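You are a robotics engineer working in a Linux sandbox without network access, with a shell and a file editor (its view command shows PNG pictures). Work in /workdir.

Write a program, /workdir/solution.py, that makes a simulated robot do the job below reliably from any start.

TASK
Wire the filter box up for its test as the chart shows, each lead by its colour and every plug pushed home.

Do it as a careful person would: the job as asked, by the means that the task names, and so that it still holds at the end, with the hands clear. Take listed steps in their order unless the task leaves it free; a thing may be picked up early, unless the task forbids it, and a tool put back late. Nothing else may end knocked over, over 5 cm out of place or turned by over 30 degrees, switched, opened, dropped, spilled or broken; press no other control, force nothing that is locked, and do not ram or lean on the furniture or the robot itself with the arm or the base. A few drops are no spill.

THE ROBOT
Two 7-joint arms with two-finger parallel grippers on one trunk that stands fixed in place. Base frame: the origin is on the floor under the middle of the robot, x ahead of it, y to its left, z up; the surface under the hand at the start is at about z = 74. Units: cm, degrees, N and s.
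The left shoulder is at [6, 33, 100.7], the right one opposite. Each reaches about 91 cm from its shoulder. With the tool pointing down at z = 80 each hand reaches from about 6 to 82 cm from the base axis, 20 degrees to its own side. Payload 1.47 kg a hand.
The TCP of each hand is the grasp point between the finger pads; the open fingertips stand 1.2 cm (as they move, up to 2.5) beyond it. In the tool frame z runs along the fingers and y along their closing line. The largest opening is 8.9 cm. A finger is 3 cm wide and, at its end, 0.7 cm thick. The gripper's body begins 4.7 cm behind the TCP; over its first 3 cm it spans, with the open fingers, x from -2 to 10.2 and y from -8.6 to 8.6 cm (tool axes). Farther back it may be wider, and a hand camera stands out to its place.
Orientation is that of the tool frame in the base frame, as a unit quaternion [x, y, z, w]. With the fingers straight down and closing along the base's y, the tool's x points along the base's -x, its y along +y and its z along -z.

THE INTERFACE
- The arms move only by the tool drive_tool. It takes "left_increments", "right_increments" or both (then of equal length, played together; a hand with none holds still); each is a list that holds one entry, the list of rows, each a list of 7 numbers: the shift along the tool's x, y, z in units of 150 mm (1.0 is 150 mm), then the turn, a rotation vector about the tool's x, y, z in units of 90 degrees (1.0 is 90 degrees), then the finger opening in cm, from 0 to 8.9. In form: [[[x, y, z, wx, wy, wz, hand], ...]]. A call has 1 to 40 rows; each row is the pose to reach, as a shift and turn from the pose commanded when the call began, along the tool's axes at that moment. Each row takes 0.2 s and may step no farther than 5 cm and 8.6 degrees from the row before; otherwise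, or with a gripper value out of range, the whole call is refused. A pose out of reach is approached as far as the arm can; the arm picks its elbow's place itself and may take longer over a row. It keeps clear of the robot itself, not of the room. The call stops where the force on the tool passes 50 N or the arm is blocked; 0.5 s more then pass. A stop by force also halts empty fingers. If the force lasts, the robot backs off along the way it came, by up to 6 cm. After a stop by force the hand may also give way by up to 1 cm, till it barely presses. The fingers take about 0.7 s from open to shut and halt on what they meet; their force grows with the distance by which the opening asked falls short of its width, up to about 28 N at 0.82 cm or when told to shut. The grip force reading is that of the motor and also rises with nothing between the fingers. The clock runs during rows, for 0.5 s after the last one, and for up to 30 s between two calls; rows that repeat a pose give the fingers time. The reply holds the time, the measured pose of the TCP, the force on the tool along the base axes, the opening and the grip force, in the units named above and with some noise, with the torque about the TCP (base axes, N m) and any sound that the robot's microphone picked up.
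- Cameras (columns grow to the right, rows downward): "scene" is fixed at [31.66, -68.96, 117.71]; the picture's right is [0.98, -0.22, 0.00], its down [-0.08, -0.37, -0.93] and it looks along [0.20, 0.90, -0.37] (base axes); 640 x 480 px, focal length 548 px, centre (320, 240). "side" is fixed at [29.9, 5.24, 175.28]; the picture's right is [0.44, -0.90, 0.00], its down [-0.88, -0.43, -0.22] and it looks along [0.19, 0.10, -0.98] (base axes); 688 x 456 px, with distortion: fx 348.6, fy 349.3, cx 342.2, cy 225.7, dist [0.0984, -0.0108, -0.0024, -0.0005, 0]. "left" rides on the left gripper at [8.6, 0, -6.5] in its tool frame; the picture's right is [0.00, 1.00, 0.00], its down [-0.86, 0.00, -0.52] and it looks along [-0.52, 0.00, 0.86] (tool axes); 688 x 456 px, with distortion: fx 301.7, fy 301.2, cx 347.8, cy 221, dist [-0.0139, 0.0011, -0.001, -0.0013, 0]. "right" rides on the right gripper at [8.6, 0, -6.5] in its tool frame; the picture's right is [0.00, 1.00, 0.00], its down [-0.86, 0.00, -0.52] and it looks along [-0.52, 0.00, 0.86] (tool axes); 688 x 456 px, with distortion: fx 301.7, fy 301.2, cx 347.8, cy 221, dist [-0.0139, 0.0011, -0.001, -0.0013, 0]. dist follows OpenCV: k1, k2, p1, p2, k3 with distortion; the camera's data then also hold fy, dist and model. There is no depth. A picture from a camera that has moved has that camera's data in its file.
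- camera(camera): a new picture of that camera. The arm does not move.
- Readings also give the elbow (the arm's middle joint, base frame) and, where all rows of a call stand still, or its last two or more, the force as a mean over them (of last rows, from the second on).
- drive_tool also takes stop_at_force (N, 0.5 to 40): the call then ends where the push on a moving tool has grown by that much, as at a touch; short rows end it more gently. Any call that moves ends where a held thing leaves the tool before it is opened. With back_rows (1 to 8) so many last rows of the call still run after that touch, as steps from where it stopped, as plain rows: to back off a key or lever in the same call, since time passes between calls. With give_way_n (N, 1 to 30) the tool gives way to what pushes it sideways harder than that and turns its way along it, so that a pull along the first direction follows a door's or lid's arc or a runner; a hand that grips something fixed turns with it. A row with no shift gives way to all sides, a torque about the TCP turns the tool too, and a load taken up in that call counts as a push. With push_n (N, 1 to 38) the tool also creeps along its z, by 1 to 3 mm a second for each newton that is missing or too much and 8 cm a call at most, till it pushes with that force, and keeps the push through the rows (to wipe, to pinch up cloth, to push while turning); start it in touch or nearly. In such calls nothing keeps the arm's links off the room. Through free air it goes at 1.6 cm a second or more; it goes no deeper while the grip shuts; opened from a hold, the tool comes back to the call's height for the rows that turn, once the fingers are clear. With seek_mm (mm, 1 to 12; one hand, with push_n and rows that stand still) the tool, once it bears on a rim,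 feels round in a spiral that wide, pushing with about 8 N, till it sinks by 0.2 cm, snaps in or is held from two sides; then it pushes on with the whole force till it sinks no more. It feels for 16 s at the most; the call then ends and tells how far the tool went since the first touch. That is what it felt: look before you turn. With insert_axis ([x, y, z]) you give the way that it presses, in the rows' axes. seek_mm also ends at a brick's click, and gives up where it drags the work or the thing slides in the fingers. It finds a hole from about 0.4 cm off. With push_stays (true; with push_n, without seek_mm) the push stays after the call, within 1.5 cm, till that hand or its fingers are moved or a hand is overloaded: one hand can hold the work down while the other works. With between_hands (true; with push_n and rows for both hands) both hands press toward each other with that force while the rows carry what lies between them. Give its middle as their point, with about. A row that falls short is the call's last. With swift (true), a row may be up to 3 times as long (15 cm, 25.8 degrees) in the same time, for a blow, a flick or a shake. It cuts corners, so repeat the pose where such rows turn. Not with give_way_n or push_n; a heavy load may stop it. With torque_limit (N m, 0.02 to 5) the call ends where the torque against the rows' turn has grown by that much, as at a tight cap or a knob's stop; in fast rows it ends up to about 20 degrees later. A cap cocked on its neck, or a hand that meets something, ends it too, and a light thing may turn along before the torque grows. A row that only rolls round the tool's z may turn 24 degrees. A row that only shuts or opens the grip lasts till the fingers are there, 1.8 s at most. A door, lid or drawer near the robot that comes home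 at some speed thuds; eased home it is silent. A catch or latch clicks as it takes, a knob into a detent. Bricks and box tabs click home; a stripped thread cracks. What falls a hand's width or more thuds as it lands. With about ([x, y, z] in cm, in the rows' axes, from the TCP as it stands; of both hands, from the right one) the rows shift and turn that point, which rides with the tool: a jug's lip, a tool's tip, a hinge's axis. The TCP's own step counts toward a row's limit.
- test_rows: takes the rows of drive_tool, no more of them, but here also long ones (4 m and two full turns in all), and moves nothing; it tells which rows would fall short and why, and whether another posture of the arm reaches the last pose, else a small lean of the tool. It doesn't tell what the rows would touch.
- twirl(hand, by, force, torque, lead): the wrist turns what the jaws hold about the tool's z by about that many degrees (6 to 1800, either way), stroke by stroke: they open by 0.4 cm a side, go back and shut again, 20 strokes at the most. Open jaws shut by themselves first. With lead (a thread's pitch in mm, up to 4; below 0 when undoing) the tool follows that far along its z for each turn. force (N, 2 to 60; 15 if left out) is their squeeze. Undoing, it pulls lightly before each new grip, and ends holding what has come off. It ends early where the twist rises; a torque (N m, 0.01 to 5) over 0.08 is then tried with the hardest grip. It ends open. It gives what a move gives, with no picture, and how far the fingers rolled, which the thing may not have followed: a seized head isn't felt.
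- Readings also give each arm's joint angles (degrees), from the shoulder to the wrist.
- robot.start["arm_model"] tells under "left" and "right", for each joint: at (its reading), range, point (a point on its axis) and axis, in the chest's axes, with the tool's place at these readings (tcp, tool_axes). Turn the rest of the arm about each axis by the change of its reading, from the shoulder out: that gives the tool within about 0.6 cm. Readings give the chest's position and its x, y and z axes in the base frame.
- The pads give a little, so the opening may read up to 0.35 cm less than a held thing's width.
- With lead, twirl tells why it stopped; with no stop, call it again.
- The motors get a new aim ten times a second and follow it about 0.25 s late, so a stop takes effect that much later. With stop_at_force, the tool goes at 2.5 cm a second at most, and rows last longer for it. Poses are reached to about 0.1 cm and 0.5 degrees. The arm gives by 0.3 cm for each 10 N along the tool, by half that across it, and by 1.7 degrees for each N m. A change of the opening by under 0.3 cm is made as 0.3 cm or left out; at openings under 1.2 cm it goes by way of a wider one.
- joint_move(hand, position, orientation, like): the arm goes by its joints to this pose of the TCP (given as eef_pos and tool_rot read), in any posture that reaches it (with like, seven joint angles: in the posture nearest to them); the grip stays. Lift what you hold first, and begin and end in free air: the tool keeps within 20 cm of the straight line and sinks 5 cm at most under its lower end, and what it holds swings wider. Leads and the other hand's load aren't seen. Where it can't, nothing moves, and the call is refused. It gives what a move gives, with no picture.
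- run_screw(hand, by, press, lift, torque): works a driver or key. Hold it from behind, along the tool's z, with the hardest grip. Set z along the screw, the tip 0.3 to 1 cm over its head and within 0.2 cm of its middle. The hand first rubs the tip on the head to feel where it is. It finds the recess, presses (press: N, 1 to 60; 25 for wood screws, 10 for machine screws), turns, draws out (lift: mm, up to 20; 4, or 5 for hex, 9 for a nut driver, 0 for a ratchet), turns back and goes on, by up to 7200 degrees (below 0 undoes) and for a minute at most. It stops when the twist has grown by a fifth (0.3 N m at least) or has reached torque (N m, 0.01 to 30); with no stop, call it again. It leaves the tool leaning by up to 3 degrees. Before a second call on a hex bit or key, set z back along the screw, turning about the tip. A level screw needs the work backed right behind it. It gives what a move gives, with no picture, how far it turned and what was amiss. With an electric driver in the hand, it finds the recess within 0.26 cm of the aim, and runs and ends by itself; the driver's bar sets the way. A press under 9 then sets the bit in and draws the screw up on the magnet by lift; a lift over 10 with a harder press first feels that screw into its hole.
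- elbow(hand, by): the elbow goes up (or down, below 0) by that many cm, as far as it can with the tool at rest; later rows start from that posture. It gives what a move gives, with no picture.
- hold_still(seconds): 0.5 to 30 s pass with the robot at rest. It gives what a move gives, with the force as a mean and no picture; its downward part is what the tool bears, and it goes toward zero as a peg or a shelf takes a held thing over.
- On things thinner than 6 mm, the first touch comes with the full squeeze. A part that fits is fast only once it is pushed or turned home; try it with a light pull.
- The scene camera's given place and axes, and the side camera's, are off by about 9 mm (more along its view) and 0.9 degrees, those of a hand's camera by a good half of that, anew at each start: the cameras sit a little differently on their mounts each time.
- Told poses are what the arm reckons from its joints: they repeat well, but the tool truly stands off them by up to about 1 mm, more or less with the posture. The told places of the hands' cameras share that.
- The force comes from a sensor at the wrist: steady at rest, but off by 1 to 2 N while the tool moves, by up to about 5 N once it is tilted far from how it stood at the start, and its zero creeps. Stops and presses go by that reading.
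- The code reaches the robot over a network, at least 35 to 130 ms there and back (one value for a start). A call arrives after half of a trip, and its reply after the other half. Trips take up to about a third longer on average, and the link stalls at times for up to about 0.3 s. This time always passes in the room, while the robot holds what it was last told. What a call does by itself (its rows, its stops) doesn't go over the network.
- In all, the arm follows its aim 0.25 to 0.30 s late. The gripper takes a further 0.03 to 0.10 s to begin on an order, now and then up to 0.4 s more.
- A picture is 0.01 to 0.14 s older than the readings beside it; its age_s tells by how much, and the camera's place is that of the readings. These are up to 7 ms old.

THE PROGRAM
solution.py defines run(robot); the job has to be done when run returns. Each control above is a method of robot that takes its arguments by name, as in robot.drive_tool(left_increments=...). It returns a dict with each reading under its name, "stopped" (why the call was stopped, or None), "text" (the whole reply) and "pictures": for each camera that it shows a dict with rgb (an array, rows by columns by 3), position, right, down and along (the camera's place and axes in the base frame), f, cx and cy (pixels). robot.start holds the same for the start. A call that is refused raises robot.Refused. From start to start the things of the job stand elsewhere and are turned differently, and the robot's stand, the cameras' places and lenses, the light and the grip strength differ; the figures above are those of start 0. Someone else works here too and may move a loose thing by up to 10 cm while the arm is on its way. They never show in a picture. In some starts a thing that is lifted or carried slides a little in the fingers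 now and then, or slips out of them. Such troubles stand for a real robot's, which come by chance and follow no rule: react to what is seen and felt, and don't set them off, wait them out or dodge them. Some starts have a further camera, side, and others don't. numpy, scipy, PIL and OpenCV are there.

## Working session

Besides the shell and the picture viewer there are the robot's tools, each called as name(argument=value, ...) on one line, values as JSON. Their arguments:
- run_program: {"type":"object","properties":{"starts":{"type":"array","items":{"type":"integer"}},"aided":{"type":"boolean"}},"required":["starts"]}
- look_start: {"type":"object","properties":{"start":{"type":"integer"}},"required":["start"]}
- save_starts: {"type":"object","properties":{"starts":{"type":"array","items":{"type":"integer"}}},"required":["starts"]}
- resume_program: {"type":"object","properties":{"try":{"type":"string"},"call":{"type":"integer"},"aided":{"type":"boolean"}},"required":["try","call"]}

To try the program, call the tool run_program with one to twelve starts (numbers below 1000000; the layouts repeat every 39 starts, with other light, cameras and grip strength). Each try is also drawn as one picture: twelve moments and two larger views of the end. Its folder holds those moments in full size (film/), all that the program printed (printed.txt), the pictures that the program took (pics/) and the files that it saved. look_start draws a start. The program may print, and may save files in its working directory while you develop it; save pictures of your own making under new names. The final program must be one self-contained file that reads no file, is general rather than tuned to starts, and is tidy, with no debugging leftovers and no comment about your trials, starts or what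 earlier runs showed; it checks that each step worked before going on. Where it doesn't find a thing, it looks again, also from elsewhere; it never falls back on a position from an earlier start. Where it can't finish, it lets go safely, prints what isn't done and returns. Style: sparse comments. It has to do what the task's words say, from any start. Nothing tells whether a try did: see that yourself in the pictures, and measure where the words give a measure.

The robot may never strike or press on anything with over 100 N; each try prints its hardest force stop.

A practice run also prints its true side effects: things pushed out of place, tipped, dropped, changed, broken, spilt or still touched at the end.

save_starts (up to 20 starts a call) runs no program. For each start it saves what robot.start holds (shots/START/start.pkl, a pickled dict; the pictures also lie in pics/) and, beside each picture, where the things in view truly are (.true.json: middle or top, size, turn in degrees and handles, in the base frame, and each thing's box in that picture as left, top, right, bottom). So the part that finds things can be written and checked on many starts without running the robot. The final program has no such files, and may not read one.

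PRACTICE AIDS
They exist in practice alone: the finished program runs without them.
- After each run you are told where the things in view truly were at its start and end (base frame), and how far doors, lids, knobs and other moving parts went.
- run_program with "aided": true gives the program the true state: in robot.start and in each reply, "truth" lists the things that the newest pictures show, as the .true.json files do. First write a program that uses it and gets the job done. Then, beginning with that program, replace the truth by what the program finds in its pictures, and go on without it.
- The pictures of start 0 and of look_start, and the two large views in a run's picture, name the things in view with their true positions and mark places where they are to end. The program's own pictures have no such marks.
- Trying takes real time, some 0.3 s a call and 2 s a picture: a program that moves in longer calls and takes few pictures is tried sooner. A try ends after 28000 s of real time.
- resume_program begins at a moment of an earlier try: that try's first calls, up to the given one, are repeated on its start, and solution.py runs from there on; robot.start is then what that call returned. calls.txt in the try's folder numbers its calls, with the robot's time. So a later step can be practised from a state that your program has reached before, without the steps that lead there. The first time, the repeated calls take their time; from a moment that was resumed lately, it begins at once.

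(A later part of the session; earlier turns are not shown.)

```bash
cd /workdir && ls && wc -l src/*.py && cat src/a_head.py src/b_view.py src/c_box.py
```

```text
__pycache__
dev
pics
runs
shots
solution.py
src
start0
tmp
   43 src/a_head.py
   95 src/b_view.py
  175 src/c_box.py
  123 src/d_plug.py
  208 src/e_arm.py
  454 src/f_job.py
 1098 total
"""Wire the filter box for its test, as the chart on the bench shows. Units: cm, degrees, N."""
import itertools
from collections import Counter, namedtuple

import cv2
import numpy as np
from scipy.optimize import least_squares
from scipy.spatial.transform import Rotation

# Sockets are given by their offset to the left of the panel's middle; shades are of panel, ring and hole.
Kind = namedtuple('Kind', 'width height sockets shades')
KINDS = {
    'supply': Kind(8, 8.5, {'9V': 0.0}, (0.55, 0.38, 0.12)),
    'filter': Kind(15, 7.5, {'9V': 4.8, 'OUT': 0.0, 'IN': -4.8}, (0.08, 0.42, 0.12)),
    'scope': Kind(19, 13.5, {'CH A': 5.6, 'CH B': 0.0, 'TRIG': -5.6}, (0.45, 0.38, 0.10)),
    'generator': Kind(16, 9.5, {'OUT': 4.0, 'SYNC': -3.0}, (0.18, 0.42, 0.10)),
}
HUES = {'red': 3, 'yellow': 48, 'green': 133, 'blue': 222}
BENCH_GUESS = 74.0
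BOX_DEPTH = 12.0
SOCKET_HEIGHT = 4.2
RING_RADIUS = 0.85
PLUG_HALF = 0.7
UP = np.array([0.0, 0.0, 1.0])


def heading(yaw):
    return np.array([np.cos(np.radians(yaw)), np.sin(np.radians(yaw)), 0.0])


def frame(yaw, pitch=0.0, roll=0.0):
    """Axes with x along the heading, raised by pitch."""
    return Rotation.from_euler('ZYX', [yaw, -pitch, roll], degrees=True).as_matrix()


def wrap(angle):
    return (angle + 180.0) % 360.0 - 180.0


def pin_length(colour):
    return 1.0 if colour == 'red' else 1.4


# ---------------------------------------------------------------- pictures

class View:
    """A hand camera's picture; mount corrects its told place (shift and turn in the camera's axes)."""

    def __init__(self, picture, mount, white=None):
        self.rgb = np.asarray(picture['rgb'], np.float32)
        u, _, v = np.linalg.svd(np.array([picture[k] for k in ('right', 'down', 'along')], float).T)
        self.told = u @ v, np.array(picture['position'], float)
        self.focal = np.array([picture['f'], picture.get('fy', picture['f'])], float)
        self.centre = np.array([picture['cx'], picture['cy']], float)
        self.dist = np.array(picture.get('dist', np.zeros(5)), float)
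        self.white = white
        self.masks = {}
        self.remount(mount)

    def remount(self, mount):
        axes, place = self.told
        self.axes = axes @ Rotation.from_rotvec(mount[3:], degrees=True).as_matrix()
        self.place = place + axes @ mount[:3]

    def distort(self, x, y):
        k1, k2, p1, p2, k3 = self.dist
        r2 = np.minimum(x * x + y * y, 4.0)
        s = 1 + r2 * (k1 + r2 * (k2 + r2 * k3))
        return np.stack([x * s + 2 * p1 * x * y + p2 * (r2 + 2 * x * x),
                         y * s + 2 * p2 * x * y + p1 * (r2 + 2 * y * y)], -1)

    def project(self, points):
        local = (np.asarray(points, float) - self.place) @ self.axes
        depth = np.maximum(local[..., 2], 0.5)
        x, y = np.clip(local[..., 0] / depth, -9, 9), np.clip(local[..., 1] / depth, -9, 9)
        return self.distort(x, y) * self.focal + self.centre

    def ray(self, pixel):
        seen = (np.asarray(pixel, float) - self.centre) / self.focal
        ideal = seen - (self.distort(seen[..., 0], seen[..., 1]) - seen)
        return np.concatenate([ideal, np.ones_like(ideal[..., :1])], -1) @ self.axes.T

    def hit(self, pixel, z):
        ray = self.ray(pixel)
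        return self.place + ray * (z - self.place[2]) / np.minimum(ray[..., 2:], -1e-3)

    def shows(self, points, margin=6):
        pixel = self.project(points)
        return np.all((pixel > margin) & (pixel < np.array(self.rgb.shape[1::-1]) - margin), -1)

    def sample(self, image, points):
        pixel = self.project(points).astype(np.float32)
        return cv2.remap(image, pixel[..., 0], pixel[..., 1], cv2.INTER_LINEAR)

    def outline(self, points):
        return cv2.convexHull(self.project(points).astype(np.float32))[:, 0]

    def covered(self, solids):
        mask = np.zeros(self.rgb.shape[:2], np.uint8)
        for points in solids:
            cv2.fillConvexPoly(mask, np.round(self.outline(points)).astype(np.int32), 1)
        return mask > 0

    def mask(self, colour):
        """How far each pixel has that colour, 0 to 1, passing one half at the true edge."""
        if not self.masks:
            image = cv2.GaussianBlur(self.rgb / self.white.astype(np.float32), (0, 0), 0.6)
            hue, saturation, value = cv2.split(cv2.cvtColor(image, cv2.COLOR_RGB2HSV))
            for name, own in HUES.items():
                chroma = saturation * value * (np.abs(wrap(hue - own)) < 20)
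                strong = chroma * (saturation > 0.33) * (np.abs(wrap(hue - own)) < 12) * (chroma > 0.07)
                peak = cv2.dilate(strong.astype(np.float32), np.ones((5, 5), np.uint8))
                share = np.where(peak > 0, chroma / np.maximum(peak, 1e-3), 0)
                self.masks[name] = np.clip(2 * share - 0.5, 0, 1).astype(np.float32)
            self.shade = value
        return self.masks[colour]

    def others(self, colour):
        if (colour, 'not') not in self.masks:
            rest = np.max([self.mask(name) for name in HUES if name != colour], 0)
            self.masks[colour, 'not'] = cv2.dilate(rest, np.ones((3, 3), np.uint8))
        return self.masks[colour, 'not']


def grid(centre, across, down, width, height, step):
    """Points on a rectangle in space, as rows by columns by 3."""
    columns, rows = (np.arange(-round(n / 2 / step), round(n / 2 / step) + 1) * step for n in (width, height))
    return centre + columns[None, :, None] * across + rows[:, None, None] * down


def block(centre, axes, xs, ys, zs):
    return centre + np.array(list(itertools.product(xs, ys, zs))) @ axes.T


def peak_offset(before, at, after):
    return 0.5 * (before - after) / min(before - 2 * at + after, -1e-9)


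# ---------------------------------------------------------------- boxes and chart

class Box:
    """An instrument; front is the middle of its panel at socket height, yaw the way a plug goes in."""

    def __init__(self, name, front, yaw):
        self.name, self.kind, self.front, self.yaw = name, KINDS[name], np.array(front, float), yaw

    def socket(self, label):
        return self.front + self.kind.sockets[label] * heading(self.yaw + 90)

    def corners(self, margin=0.0):
        half = self.kind.width / 2 + margin
        return block(self.front, frame(self.yaw), (-margin, BOX_DEPTH + margin), (-half, half),
                     (-SOCKET_HEIGHT, self.kind.height - SOCKET_HEIGHT + margin))

    def distance(self, points):
        half = np.array([BOX_DEPTH, self.kind.width, self.kind.height]) / 2
        local = (points - self.front) @ frame(self.yaw) - [half[0], 0, half[2] - SOCKET_HEIGHT]
        return np.linalg.norm(np.maximum(np.abs(local) - half, 0), axis=-1)


def find_rings(view, kind, centre, yaw, width, height, step=0.05, radius=1.05, least=0.6):
    """Socket rings in a window of a panel's plane, as (score, pixel), best first."""
    r = np.linalg.norm(grid(np.zeros(3), heading(0), UP, 2 * radius, 2 * radius, step), axis=-1)
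    blur = max(0.06, 1.2 * np.linalg.norm(centre - view.place) / view.focal[0])
    panel, ring, hole = kind.shades
    template = (hole + (ring - hole) * np.clip((r - 0.25) / blur / 2 + 0.5, 0, 1)
                + (panel - ring) * np.clip((r - RING_RADIUS) / blur / 2 + 0.5, 0, 1))
    points = grid(centre, heading(yaw + 90), UP, width + 2 * radius, height + 2 * radius, step)
    image = view.sample(view.rgb[..., 0].copy(), points)
    score = cv2.matchTemplate(image, template.astype(np.float32), cv2.TM_CCOEFF_NORMED)
    peaks = (score == cv2.dilate(score, np.ones((9, 9), np.uint8))) & (score > least)
    found, half = [], len(template) // 2
    for j, i in np.argwhere(peaks[1:-1, 1:-1]) + 1:
        point = points[j + half, i + half] + step * (peak_offset(*score[j, i - 1:i + 2]) * heading(yaw + 90)
                                                     + peak_offset(*score[j - 1:j + 2, i]) * UP)
        if view.shows(point, 12) and image[j:j + 2 * half, i:i + 2 * half].std() > 2:
            found.append((float(score[j, i]), view.project(point)))
    return sorted(found, key=lambda ring: -ring[0])


def rings_in_area(view, kind, centre, depth, width):
    """Rings anywhere in a patch of the level of the sockets, as (score, point), best first."""
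    found = []
    for ahead in np.arange(-depth / 2, depth / 2 + 1, 3.0):
        middle = centre + ahead * heading(0)
        for score, pixel in find_rings(view, kind, middle, 0, width, 5.0, step=0.1):
            point = view.hit(pixel, centre[2])
            if abs(point[0] - middle[0]) < 2.2:
                found.append((score, point))
    kept = []
    for score, point in sorted(found, key=lambda ring: -ring[0]):
        if all(np.linalg.norm(point - other) > 1.0 for _, other in kept):
            kept.append((score, point))
    return kept[:30]


def find_box(view, name, centre, depth, width, others=()):
    """The box whose full row of free sockets shows best in the area, or None."""
    kind = KINDS[name]
    rings = [(score, point) for score, point in rings_in_area(view, kind, centre, depth, width)
             if all(box.distance(point + 2 * heading(0)) > 1.5 for box in others)]
    offsets = list(kind.sockets.values())
    if len(offsets) == 1:
        return next((Box(name, point, 0.0) for score, point in rings if score > 0.75), None)
    best, best_score = None, 0.72
    span = offsets[0] - offsets[-1]
    for (_, left), (_, right) in itertools.permutations(rings, 2):
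        yaw = np.degrees(np.arctan2(right[0] - left[0], left[1] - right[1]))
        if abs(np.linalg.norm(left - right) / span - 1) > 0.1 or abs(yaw) > 30:
            continue
        places = [right + (left - right) * (offset - offsets[-1]) / span for offset in offsets]
        score = np.mean([max((s for s, p in rings if np.linalg.norm(p - place) < 0.6), default=0)
                         for place in places])
        if score > best_score:
            best, best_score = Box(name, right - (left - right) * offsets[-1] / span, yaw), score
    return best


def ring_pixels(view, box, labels, window):
    pixels = {}
    for label in labels:
        found = find_rings(view, box.kind, box.socket(label), box.yaw, window, window, least=0.75)
        if found:
            pixels[label] = found[0][1]
    return pixels


def edge_strength(view, box, front, yaw, reach=0.3):
    """Sharpness of the panel's lower and upper edge, summed, for each height off their expected place."""
    strengths = []
    for height in (-SOCKET_HEIGHT, box.kind.height - SOCKET_HEIGHT):
        points = grid(front + height * UP, 4 * heading(yaw + 90), UP, (box.kind.width - 1) / 4, 2 * reach, 0.04)
        image = view.sample(view.rgb, points)
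        slope = (image[2:] - image[:-2]) * view.shows(points).all(0)[None, :, None]
        strengths.append(np.abs(slope.mean(1)).sum(-1))
    return strengths


def panel_yaw(view, box, point, offset, span):
    """Yaw of the panel through a socket at that offset, from its lower and upper edge."""
    yaws = box.yaw + np.arange(-span, span + 0.1, 0.75)
    scores = np.array([sum(s.max() for s in edge_strength(view, box, point - offset * heading(yaw + 90), yaw))
                       for yaw in yaws])
    weights = np.maximum(scores - 0.85 * scores.max(), 0) * (np.abs(yaws - yaws[scores.argmax()]) < 4)
    return float(yaws @ weights / weights.sum()) if weights.any() else box.yaw


def measure_box(view, box, labels, window=3.0):
    """Update a box from those of its free sockets that show near their last place; returns their labels."""
    points = {label: view.hit(pixel, box.front[2]) for label, pixel in ring_pixels(view, box, labels, window).items()}
    if not points:
        return []
    offsets = np.array([box.kind.sockets[label] for label in points])
    seen = np.array(list(points.values()))
    if len(seen) > 1:
        side = (offsets - offsets.mean()) @ seen / np.sum((offsets - offsets.mean()) ** 2)
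        if abs(np.linalg.norm(side) - 1) > 0.05:
            return []
        box.yaw = np.degrees(np.arctan2(-side[0], side[1]))
    else:
        box.yaw = panel_yaw(view, box, seen[0], offsets[0], 21)
    box.front = seen.mean(0) - offsets.mean() * heading(box.yaw + 90)
    return list(points)


def calibrate(sightings, boxes, mounts):
    """Fit camera mounts, box poses and the height of the sockets to (hand, view, box, label, pixel) sightings."""
    hands, names = list(mounts), list(boxes)
    start = np.r_[np.ravel([mounts[hand] for hand in hands]),
                  np.ravel([[*boxes[name].front[:2], boxes[name].yaw] for name in names]), boxes[names[0]].front[2]]

    def errors(x):
        for k, hand in enumerate(hands):
            mounts[hand] = x[6 * k:6 * k + 6].copy()
        for k, name in enumerate(names):
            pose = x[6 * len(hands) + 3 * k:][:3]
            boxes[name].front, boxes[name].yaw = np.array([pose[0], pose[1], x[-1]]), pose[2]
        for hand, view in {(s[0], s[1]) for s in sightings}:
            view.remount(mounts[hand])
        misses = [view.project(boxes[name].socket(label)) - pixel for _, view, name, label, pixel in sightings]
        return np.r_[np.ravel(misses), 0.4 * x[:6 * len(hands)], 0.01 * (x - start)]

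    best = least_squares(errors, start, loss='soft_l1', f_scale=0.4, max_nfev=40).x
    return np.linalg.norm(errors(best)[:2 * len(sightings)].reshape(-1, 2), axis=1)


def read_chart(view, boxes):
    """Which two sockets each colour joins. The chart draws the sockets in a row, spaced as they stand."""
    sockets = sorted((box.socket(label)[1], (name, label)) for name, box in boxes.items() for label in box.kind.sockets)
    masks = {colour: np.pad(view.mask(colour) > 0.5, ((0, 0), (1, 1))).astype(int) for colour in HUES}
    count, votes = 2 * len(HUES), Counter()
    for row in range(len(view.rgb)):
        lines = sorted(((a + b - 1) / 2, colour) for colour, mask in masks.items()
                       for a, b in np.flatnonzero(np.diff(mask[row])).reshape(-1, 2) if 1 < b - a < 12)
        for first in range(len(lines) - count + 1):
            columns, colours = zip(*lines[first:first + count])
            if set(Counter(colours).values()) != {2}:
                continue
            rays = view.ray([(column, row) for column in columns])
            drawn = rays[:, 1] / rays[:, 0]
            order = np.argsort(drawn)
            fits = []
            for used in itertools.combinations(sockets, count):
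                stand = [y for y, _ in used]
                miss = np.polyval(np.polyfit(drawn[order], stand, 1), drawn[order]) - stand
                fits.append((np.sqrt(np.mean(miss ** 2)), [name for _, name in used]))
            fits.sort()
            if fits[0][0] < min(1.3, 0.8 * fits[1][0]) and np.all(rays[:, 2] / rays[:, 0] > -0.8):
                votes[tuple(zip(fits[0][1], np.array(colours)[order].tolist()))] += 1
    ranked = votes.most_common(2) + [(None, 0)] * 2
    return dict(ranked[0][0]) if ranked[0][1] >= max(4, 3 * ranked[1][1]) else None
```

```bash
cd /workdir && cat src/d_plug.py src/e_arm.py
```

```text
# ---------------------------------------------------------------- plugs

def rod(*sections):
    """Points of a round part along a plug's axis, from (distance ahead of the body's front, radius) pairs."""
    turn = np.radians(np.arange(0, 360, 30))
    return np.array([[x, r * np.cos(a), r * np.sin(a)] for x, r in sections for a in turn])


BODY = np.array([[x, y * r, z * r] for x, r in ((0, PLUG_HALF), (-2.6, PLUG_HALF), (-3.0, 0.5))
                 for y in (-1, 1) for z in (-1, 1)])
BOOT = rod((-3.0, 0.42), (-3.8, 0.28))
STUB = rod((-3.8, 0.2), (-4.8, 0.2))
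CORD = rod((-4.4, 0.3), (-7.0, 0.9))


class Plug:
    """A plug; face is the middle of its body's front, and the pin points along the first of its axes."""

    def __init__(self, colour, face, axes, match=0.0):
        self.colour, self.face, self.axes, self.match = colour, np.array(face, float), axes, match
        self.yaw = np.degrees(np.arctan2(axes[1, 0], axes[0, 0]))
        self.pitch = np.degrees(np.arcsin(axes[2, 0]))
        self.middle = self.at(-1.5)

    def at(self, ahead):
        return self.face + ahead * self.axes[:, 0]

    def part(self, points):
        return self.face + points @ self.axes.T

    def moved(self, change):
        """Shifted along its own axes, then turned about its middle by yaw and pitch."""
        axes = self.axes @ frame(change[3], change[4])
        return Plug(self.colour, self.middle + self.axes @ change[:3] + 1.5 * axes[:, 0], axes)


def inside(outline, pixels):
    edges = np.roll(outline, -1, 0) - outline
    normals = edges[:, ::-1] * [1, -1] / np.maximum(np.linalg.norm(edges, axis=1, keepdims=True), 1e-6)
    return np.clip(0.5 - (pixels @ normals.T - np.sum(normals * outline, 1)).max(1) / 2.0, 0, 1)


def silhouette(view, plug, pixels):
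    body, boot, stub = (inside(view.outline(plug.part(part)), pixels) for part in (BODY, BOOT, STUB))
    if (view.place - plug.at(-3.0)) @ plug.axes[:, 0] < 0:
        return np.maximum(np.minimum(body, 1 - boot), stub)
    return np.maximum(body, np.minimum(stub, 1 - boot))


def evidence(view, plug, margin):
    """Pixels round a plug, how far they have its colour, and their weight: none where another lead may hide it."""
    outline = view.outline(plug.part(np.r_[BODY, BOOT]))
    scale = view.focal[0] / np.linalg.norm(plug.middle - view.place)
    low = np.maximum(outline.min(0) - margin * scale, 0).astype(int)
    high = np.minimum(outline.max(0) + margin * scale, view.rgb.shape[1::-1]).astype(int)
    stride = 1 if scale < 28 else 2
    rows, columns = (a.ravel() for a in np.mgrid[low[1]:high[1]:stride, low[0]:high[0]:stride])
    weight = np.clip(1 - 2 * view.others(plug.colour)[rows, columns], 0, 1)
    return np.c_[columns, rows].astype(float), view.mask(plug.colour)[rows, columns], weight


def fit_plug(view, plug, spread, held=False):
    """Fit a plug's outline to its colour. spread: how far it may be off along x, y, z, in yaw and in pitch."""
    spread = np.array(spread, float)
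    free = np.flatnonzero(spread)
    unit = np.array([1, 1, 1, 30, 30.0])
    x = np.zeros(5)
    for _ in range(2):
        near = plug.moved(x * unit)
        pixels, seen, weight = evidence(view, near, 0.5)
        if seen.sum() < 20:
            return Plug(plug.colour, plug.face, plug.axes)
        weight = np.maximum(weight, held) * (inside(view.outline(near.part(CORD)), pixels) < 0.5)
        noise = 0.25 * np.sqrt(np.sqrt(seen.sum()))

        def errors(values):
            x[free] = values
            misses = weight * (silhouette(view, plug.moved(x * unit), pixels) - seen)
            return np.r_[misses / noise, (x * unit)[free] / spread[free]]

        def slopes(values):
            base = errors(values)
            return np.array([(errors(values + 0.02 * step) - base) / 0.02 for step in np.eye(len(free))]).T

        x[free] = least_squares(errors, x[free].copy(), slopes, max_nfev=14, xtol=1e-3, ftol=1e-3).x
    plug = plug.moved(x * unit)
    model = silhouette(view, plug, pixels)
    near = inside(view.outline(plug.part((BODY + [1.5, 0, 0]) * [1.25, 1.5, 1.5] - [1.5, 0, 0])), pixels)
    plug.match = float(weight @ np.minimum(model, seen) / max(weight @ np.maximum(model, seen * near), 0.6 * model.sum(), 1))
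    return plug


def boot_darkness(view, plug):
    line = plug.at(-3.2)[None, None] + np.array([0, -0.15, -0.3])[None, :, None] * plug.axes[:, 0] + 0.1 * UP
    ahead = plug.at(0.4) + np.array([-0.5, 0.5])[None, :, None] * plug.axes[:, 1] + 0.3 * UP
    return 1 - float(np.median(view.sample(view.shade, line)) / max(view.sample(view.shade, ahead).max(), 1e-3))


def find_plugs(view, colour, centre, depth, width, hidden):
    """Plugs of a colour that lie on the bench in an area; hidden marks pixels to leave out."""
    points = grid(centre, heading(90), heading(0), width + 4, depth + 4, 0.1)
    own, other = (cv2.GaussianBlur(view.sample(mask * ~hidden, points), (0, 0), 5.5)
                  for mask in (view.mask(colour), view.others(colour)))
    dense = cv2.GaussianBlur((own + 0.7 * other) * np.minimum(own / 0.35, 1), (0, 0), 3)
    tops = (dense == cv2.dilate(dense, np.ones((15, 15), np.uint8))) & (dense > 0.55)
    peaks = np.argwhere(tops[20:-20, 20:-20]) + 20
    plugs = []
    for row, column in sorted(peaks, key=lambda peak: -dense[tuple(peak)])[:6]:
        middle = points[row, column]
        if not view.shows(middle, 14) or any(np.linalg.norm(middle - plug.middle) < 1.6 for plug in plugs):
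            continue
        guesses = [Plug(colour, middle + 1.45 * heading(yaw), frame(yaw)) for yaw in range(0, 360, 15)]
        pixels, seen, weight = evidence(view, guesses[0].moved([1, 0, 0, 0, 0]), 2.5)
        pixels, seen, weight = pixels[::3], seen[::3], weight[::3]
        first = min(guesses, key=lambda plug: weight @ (silhouette(view, plug, pixels) - seen) ** 2)
        fits = [fit_plug(view, first.moved([0, 0, 0, turn, 0]), (2, 2, 0, 60, 0)) for turn in (0, 180)]
        best = max(fits, key=lambda plug: plug.match + 0.3 * boot_darkness(view, plug))
        whole = view.shows(best.part(BODY), 2).all()
        if best.match > 0.75 and whole and all(np.linalg.norm(best.middle - plug.middle) > 1.2 for plug in plugs):
            plugs.append(best)
    return plugs


# ---------------------------------------------------------------- arms

Pose = namedtuple('Pose', 'position axes')
FINGER_REACH = 2.45
TILT = 15.0
TRAVEL_HEIGHT = 22.0


class Trouble(Exception):
    pass


def tool_axes(yaw, tilt=TILT, roll=0.0):
    """Fingers down and closing across the heading, their tips swung forward by tilt."""
    return frame(yaw, tilt, roll) * [-1, 1, -1]


def tip_pose(tip, axes):
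    return Pose(tip - FINGER_REACH * axes[:, 2], axes)


def shifted(pose, by):
    return Pose(pose.position + by, pose.axes)


def raised(pose, z):
    return shifted(pose, max(z - pose.position[2], 0) * UP)


def between(poses, step, turn):
    """The poses after the first, joined by short straight steps."""
    steps = []
    for a, b in zip(poses, poses[1:]):
        twist = Rotation.from_matrix(a.axes.T @ b.axes).as_rotvec()
        count = int(max(np.linalg.norm(b.position - a.position) / step, np.degrees(np.linalg.norm(twist)) / turn)) + 1
        for share in np.arange(1, count + 1) / count:
            steps.append(Pose(a.position + share * (b.position - a.position),
                              a.axes @ Rotation.from_rotvec(share * twist).as_matrix()))
    return steps


class Arm:
    """Predicts, for many postures at once, how an arm follows a path with the least joint motion."""

    def __init__(self, model, chest, chest_axes, side):
        self.zero, self.limits = np.array(model['at']), np.array(model['range']).T
        self.axis = np.array(model['axis']) @ chest_axes
        self.axis /= np.linalg.norm(self.axis, axis=1, keepdims=True)
        self.point = np.array(model['point']) @ chest_axes + chest
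        self.tool = Pose(np.array(model['tcp']) @ chest_axes + chest, (np.array(model['tool_axes']) @ chest_axes).T)
        self.side = side
        self.elbow_room = np.inf

    def forward(self, joints):
        turn, shift = np.tile(np.eye(3), (len(joints), 1, 1)), np.zeros((len(joints), 3))
        axes, points = [], []
        for axis, point, angle in zip(self.axis, self.point, np.radians(joints - self.zero).T):
            axes.append(turn @ axis)
            points.append(turn @ point + shift)
            turn = turn @ Rotation.from_rotvec(angle[:, None] * axis).as_matrix()
            shift = points[-1] - turn @ point
        return turn @ self.tool.position + shift, turn @ self.tool.axes, np.stack(axes, 1), np.stack(points, 1)

    def approach(self, joints, pose, rounds, limited=True):
        for k in range(rounds + 1):
            position, turn, axes, points = self.forward(joints)
            miss = np.c_[(pose.position - position) / 100,
                         Rotation.from_matrix(pose.axes @ turn.transpose(0, 2, 1)).as_rotvec()]
            if k == rounds:
                return joints, np.linalg.norm(miss * [100, 100, 100, 20, 20, 20], axis=1), points[:, 3]
            slopes = np.concatenate([np.cross(axes, position[:, None] - points) / 100, axes], 2)
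            for _ in range(2):
                change = np.degrees(slopes @ np.linalg.solve(slopes.transpose(0, 2, 1) @ slopes + 1e-5 * np.eye(6),
                                                             miss[..., None]))[..., 0]
                if limited:
                    slopes = slopes * (np.clip(joints + change, *self.limits) == joints + change)[..., None]
            joints = joints + change * np.minimum(1, 25 / (np.abs(change).max(1, keepdims=True) + 1e-9))
            if limited:
                joints = np.clip(joints, *self.limits)

    def strain(self, joints, elbow):
        """Zero for an easy posture; grows near joint limits and with the elbow low, far in or near the wall."""
        margin = np.minimum(joints - self.limits[0], self.limits[1] - joints).min(1)
        out = self.side * elbow[:, 1]
        return (np.maximum(12 - margin, 0) / 8 + np.maximum(out - self.elbow_room, 0) * 2
                + np.maximum(14 - out, 0) / 3 + np.maximum(self.point[0, 2] + 18 - elbow[:, 2], 0) / 4)

    def path_cost(self, joints, poses):
        cost = np.zeros(len(joints))
        for pose in between(poses, 5.0, 12.0):
            joints, miss, elbow = self.approach(joints, pose, 3)
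            cost = np.maximum(cost, self.strain(joints, elbow) + 100 * (miss > 0.3))
        return cost

    def postures(self, joints, pose):
        seeds = joints + np.arange(-150, 151, 10)[:, None] * np.array([1, 0, -0.8, 0, 0, 0, 0])
        found, miss, _ = self.approach(seeds, pose, 18, limited=False)
        found[:, ::2] = wrap(found[:, ::2])
        usable = (miss < 0.1) & np.all(np.clip(found, *self.limits) == found, 1) & (np.abs(found[:, 4]) < 100)
        return found[usable & (np.abs(found[:, 0]) < 115)]

    def best_posture(self, joints, poses):
        """The cost of a path from its best first posture, and that posture."""
        options = self.postures(joints, poses[0])
        if not len(options):
            return np.inf, None
        costs = self.path_cost(options, poses[:1] + poses) + np.abs(options - joints).max(1) / 600
        for share in (0.25, 0.5, 0.75):
            elbow = self.forward(joints + share * (options - joints))[3][:, 3]
            room = max(self.elbow_room, self.side * self.forward(joints[None])[3][0, 3, 1])
            costs += np.maximum(self.side * elbow[:, 1] - room, 0)
        return costs.min(), options[costs.argmin()]


class Hand:
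    def __init__(self, robot, name, readings):
        self.robot, self.name, self.readings = robot, name, readings
        self.side = 1 if name == 'left' else -1
        self.arm = Arm(robot.start['arm_model'][name], np.array(readings['chest position']),
                       np.array(readings['chest axes']), self.side)
        self.opening = min(self.width, 8.9)
        self.mount, self.white = np.zeros(6), None
        self.high = BENCH_GUESS + TRAVEL_HEIGHT
        self.heard = ''

    @property
    def pose(self):
        return Pose(np.array(self.readings[self.name + '_eef_pos'], float),
                    Rotation.from_quat(self.readings[self.name + '_tool_rot']).as_matrix())

    @property
    def joints(self):
        return np.array(self.readings[self.name + '_joint angles'], float)

    @property
    def force(self):
        return np.array(self.readings[self.name + '_ft_force'], float)

    @property
    def width(self):
        return float(self.readings[self.name + '_grip_width'])

    def look(self):
        return View(self.robot.camera(camera=self.name)['pictures'][self.name], self.mount, self.white)

    def take(self, reply):
        self.readings.update(reply)
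        self.heard += ' '.join(line for line in reply['text'].splitlines() if line.startswith('heard'))
        trace(self, reply)  #D
        return reply['stopped']

    def rows(self, poses):
        now = self.pose
        return [[*((pose.position - now.position) @ now.axes / 15).tolist(),
                 *(Rotation.from_matrix(now.axes.T @ pose.axes).as_rotvec(degrees=True) / 90).tolist(),
                 self.opening] for pose in poses]

    def drive(self, rows, **options):
        return self.take(self.robot.drive_tool(**{self.name + '_increments': [rows]}, **options))

    def stay(self, count, opening=None, **options):
        self.opening = self.opening if opening is None else opening
        return self.drive([[0.0] * 6 + [self.opening]] * count, **options)

    def move(self, *poses, step=4.0, opening=None, **options):
        """Go through the poses in straight lines; tells whether the last was reached."""
        self.opening = self.opening if opening is None else opening
        steps = between([self.pose, *poses], step, 7.0)
        for first in range(0, len(steps), 38):
            if self.drive(self.rows(steps[first:first + 38]), **options):
                return False
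            if not self.near(steps[first:first + 38][-1], 0.6):
                return False
        return True

    def near(self, pose, within):
        now = self.pose
        return (np.linalg.norm(now.position - pose.position) < within
                and Rotation.from_matrix(now.axes.T @ pose.axes).magnitude() < within / 10)

    def cost(self, poses):
        return self.arm.best_posture(self.joints, [raised(poses[0], self.high), *poses])[0]

    def travel(self, pose, then=(), opening=None, direct=False):
        """Go to a pose, over the top unless direct, in a posture that also suits the poses to follow."""
        lift, over = raised(self.pose, self.high), raised(pose, self.high)
        route = [pose] if direct else [lift, over, pose]
        as_it_is = self.arm.path_cost(self.joints[None], [self.pose, *route, *then])[0]
        if as_it_is > 0.8:
            cost, posture = self.arm.best_posture(self.joints, [over, pose, *then])
            note('travel', self.name, pose.position.round(), 'as is %.1f best %.1f' % (as_it_is, cost), posture)  #D
            if cost < as_it_is - 0.3:
                if not self.near(lift, 0.5):
                    self.move(lift, opening=opening)
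                try:
                    self.take(self.robot.joint_move(
                        hand=self.name, position=over.position.tolist(), like=posture.tolist(),
                        orientation=Rotation.from_matrix(over.axes).as_quat().tolist()))
                    route = [over, pose]
                except self.robot.Refused:
                    note('joint_move refused')  #D
                    if as_it_is > 4:
                        return False
            elif as_it_is > 6:
                return False
        return self.move(*route, opening=opening)
```

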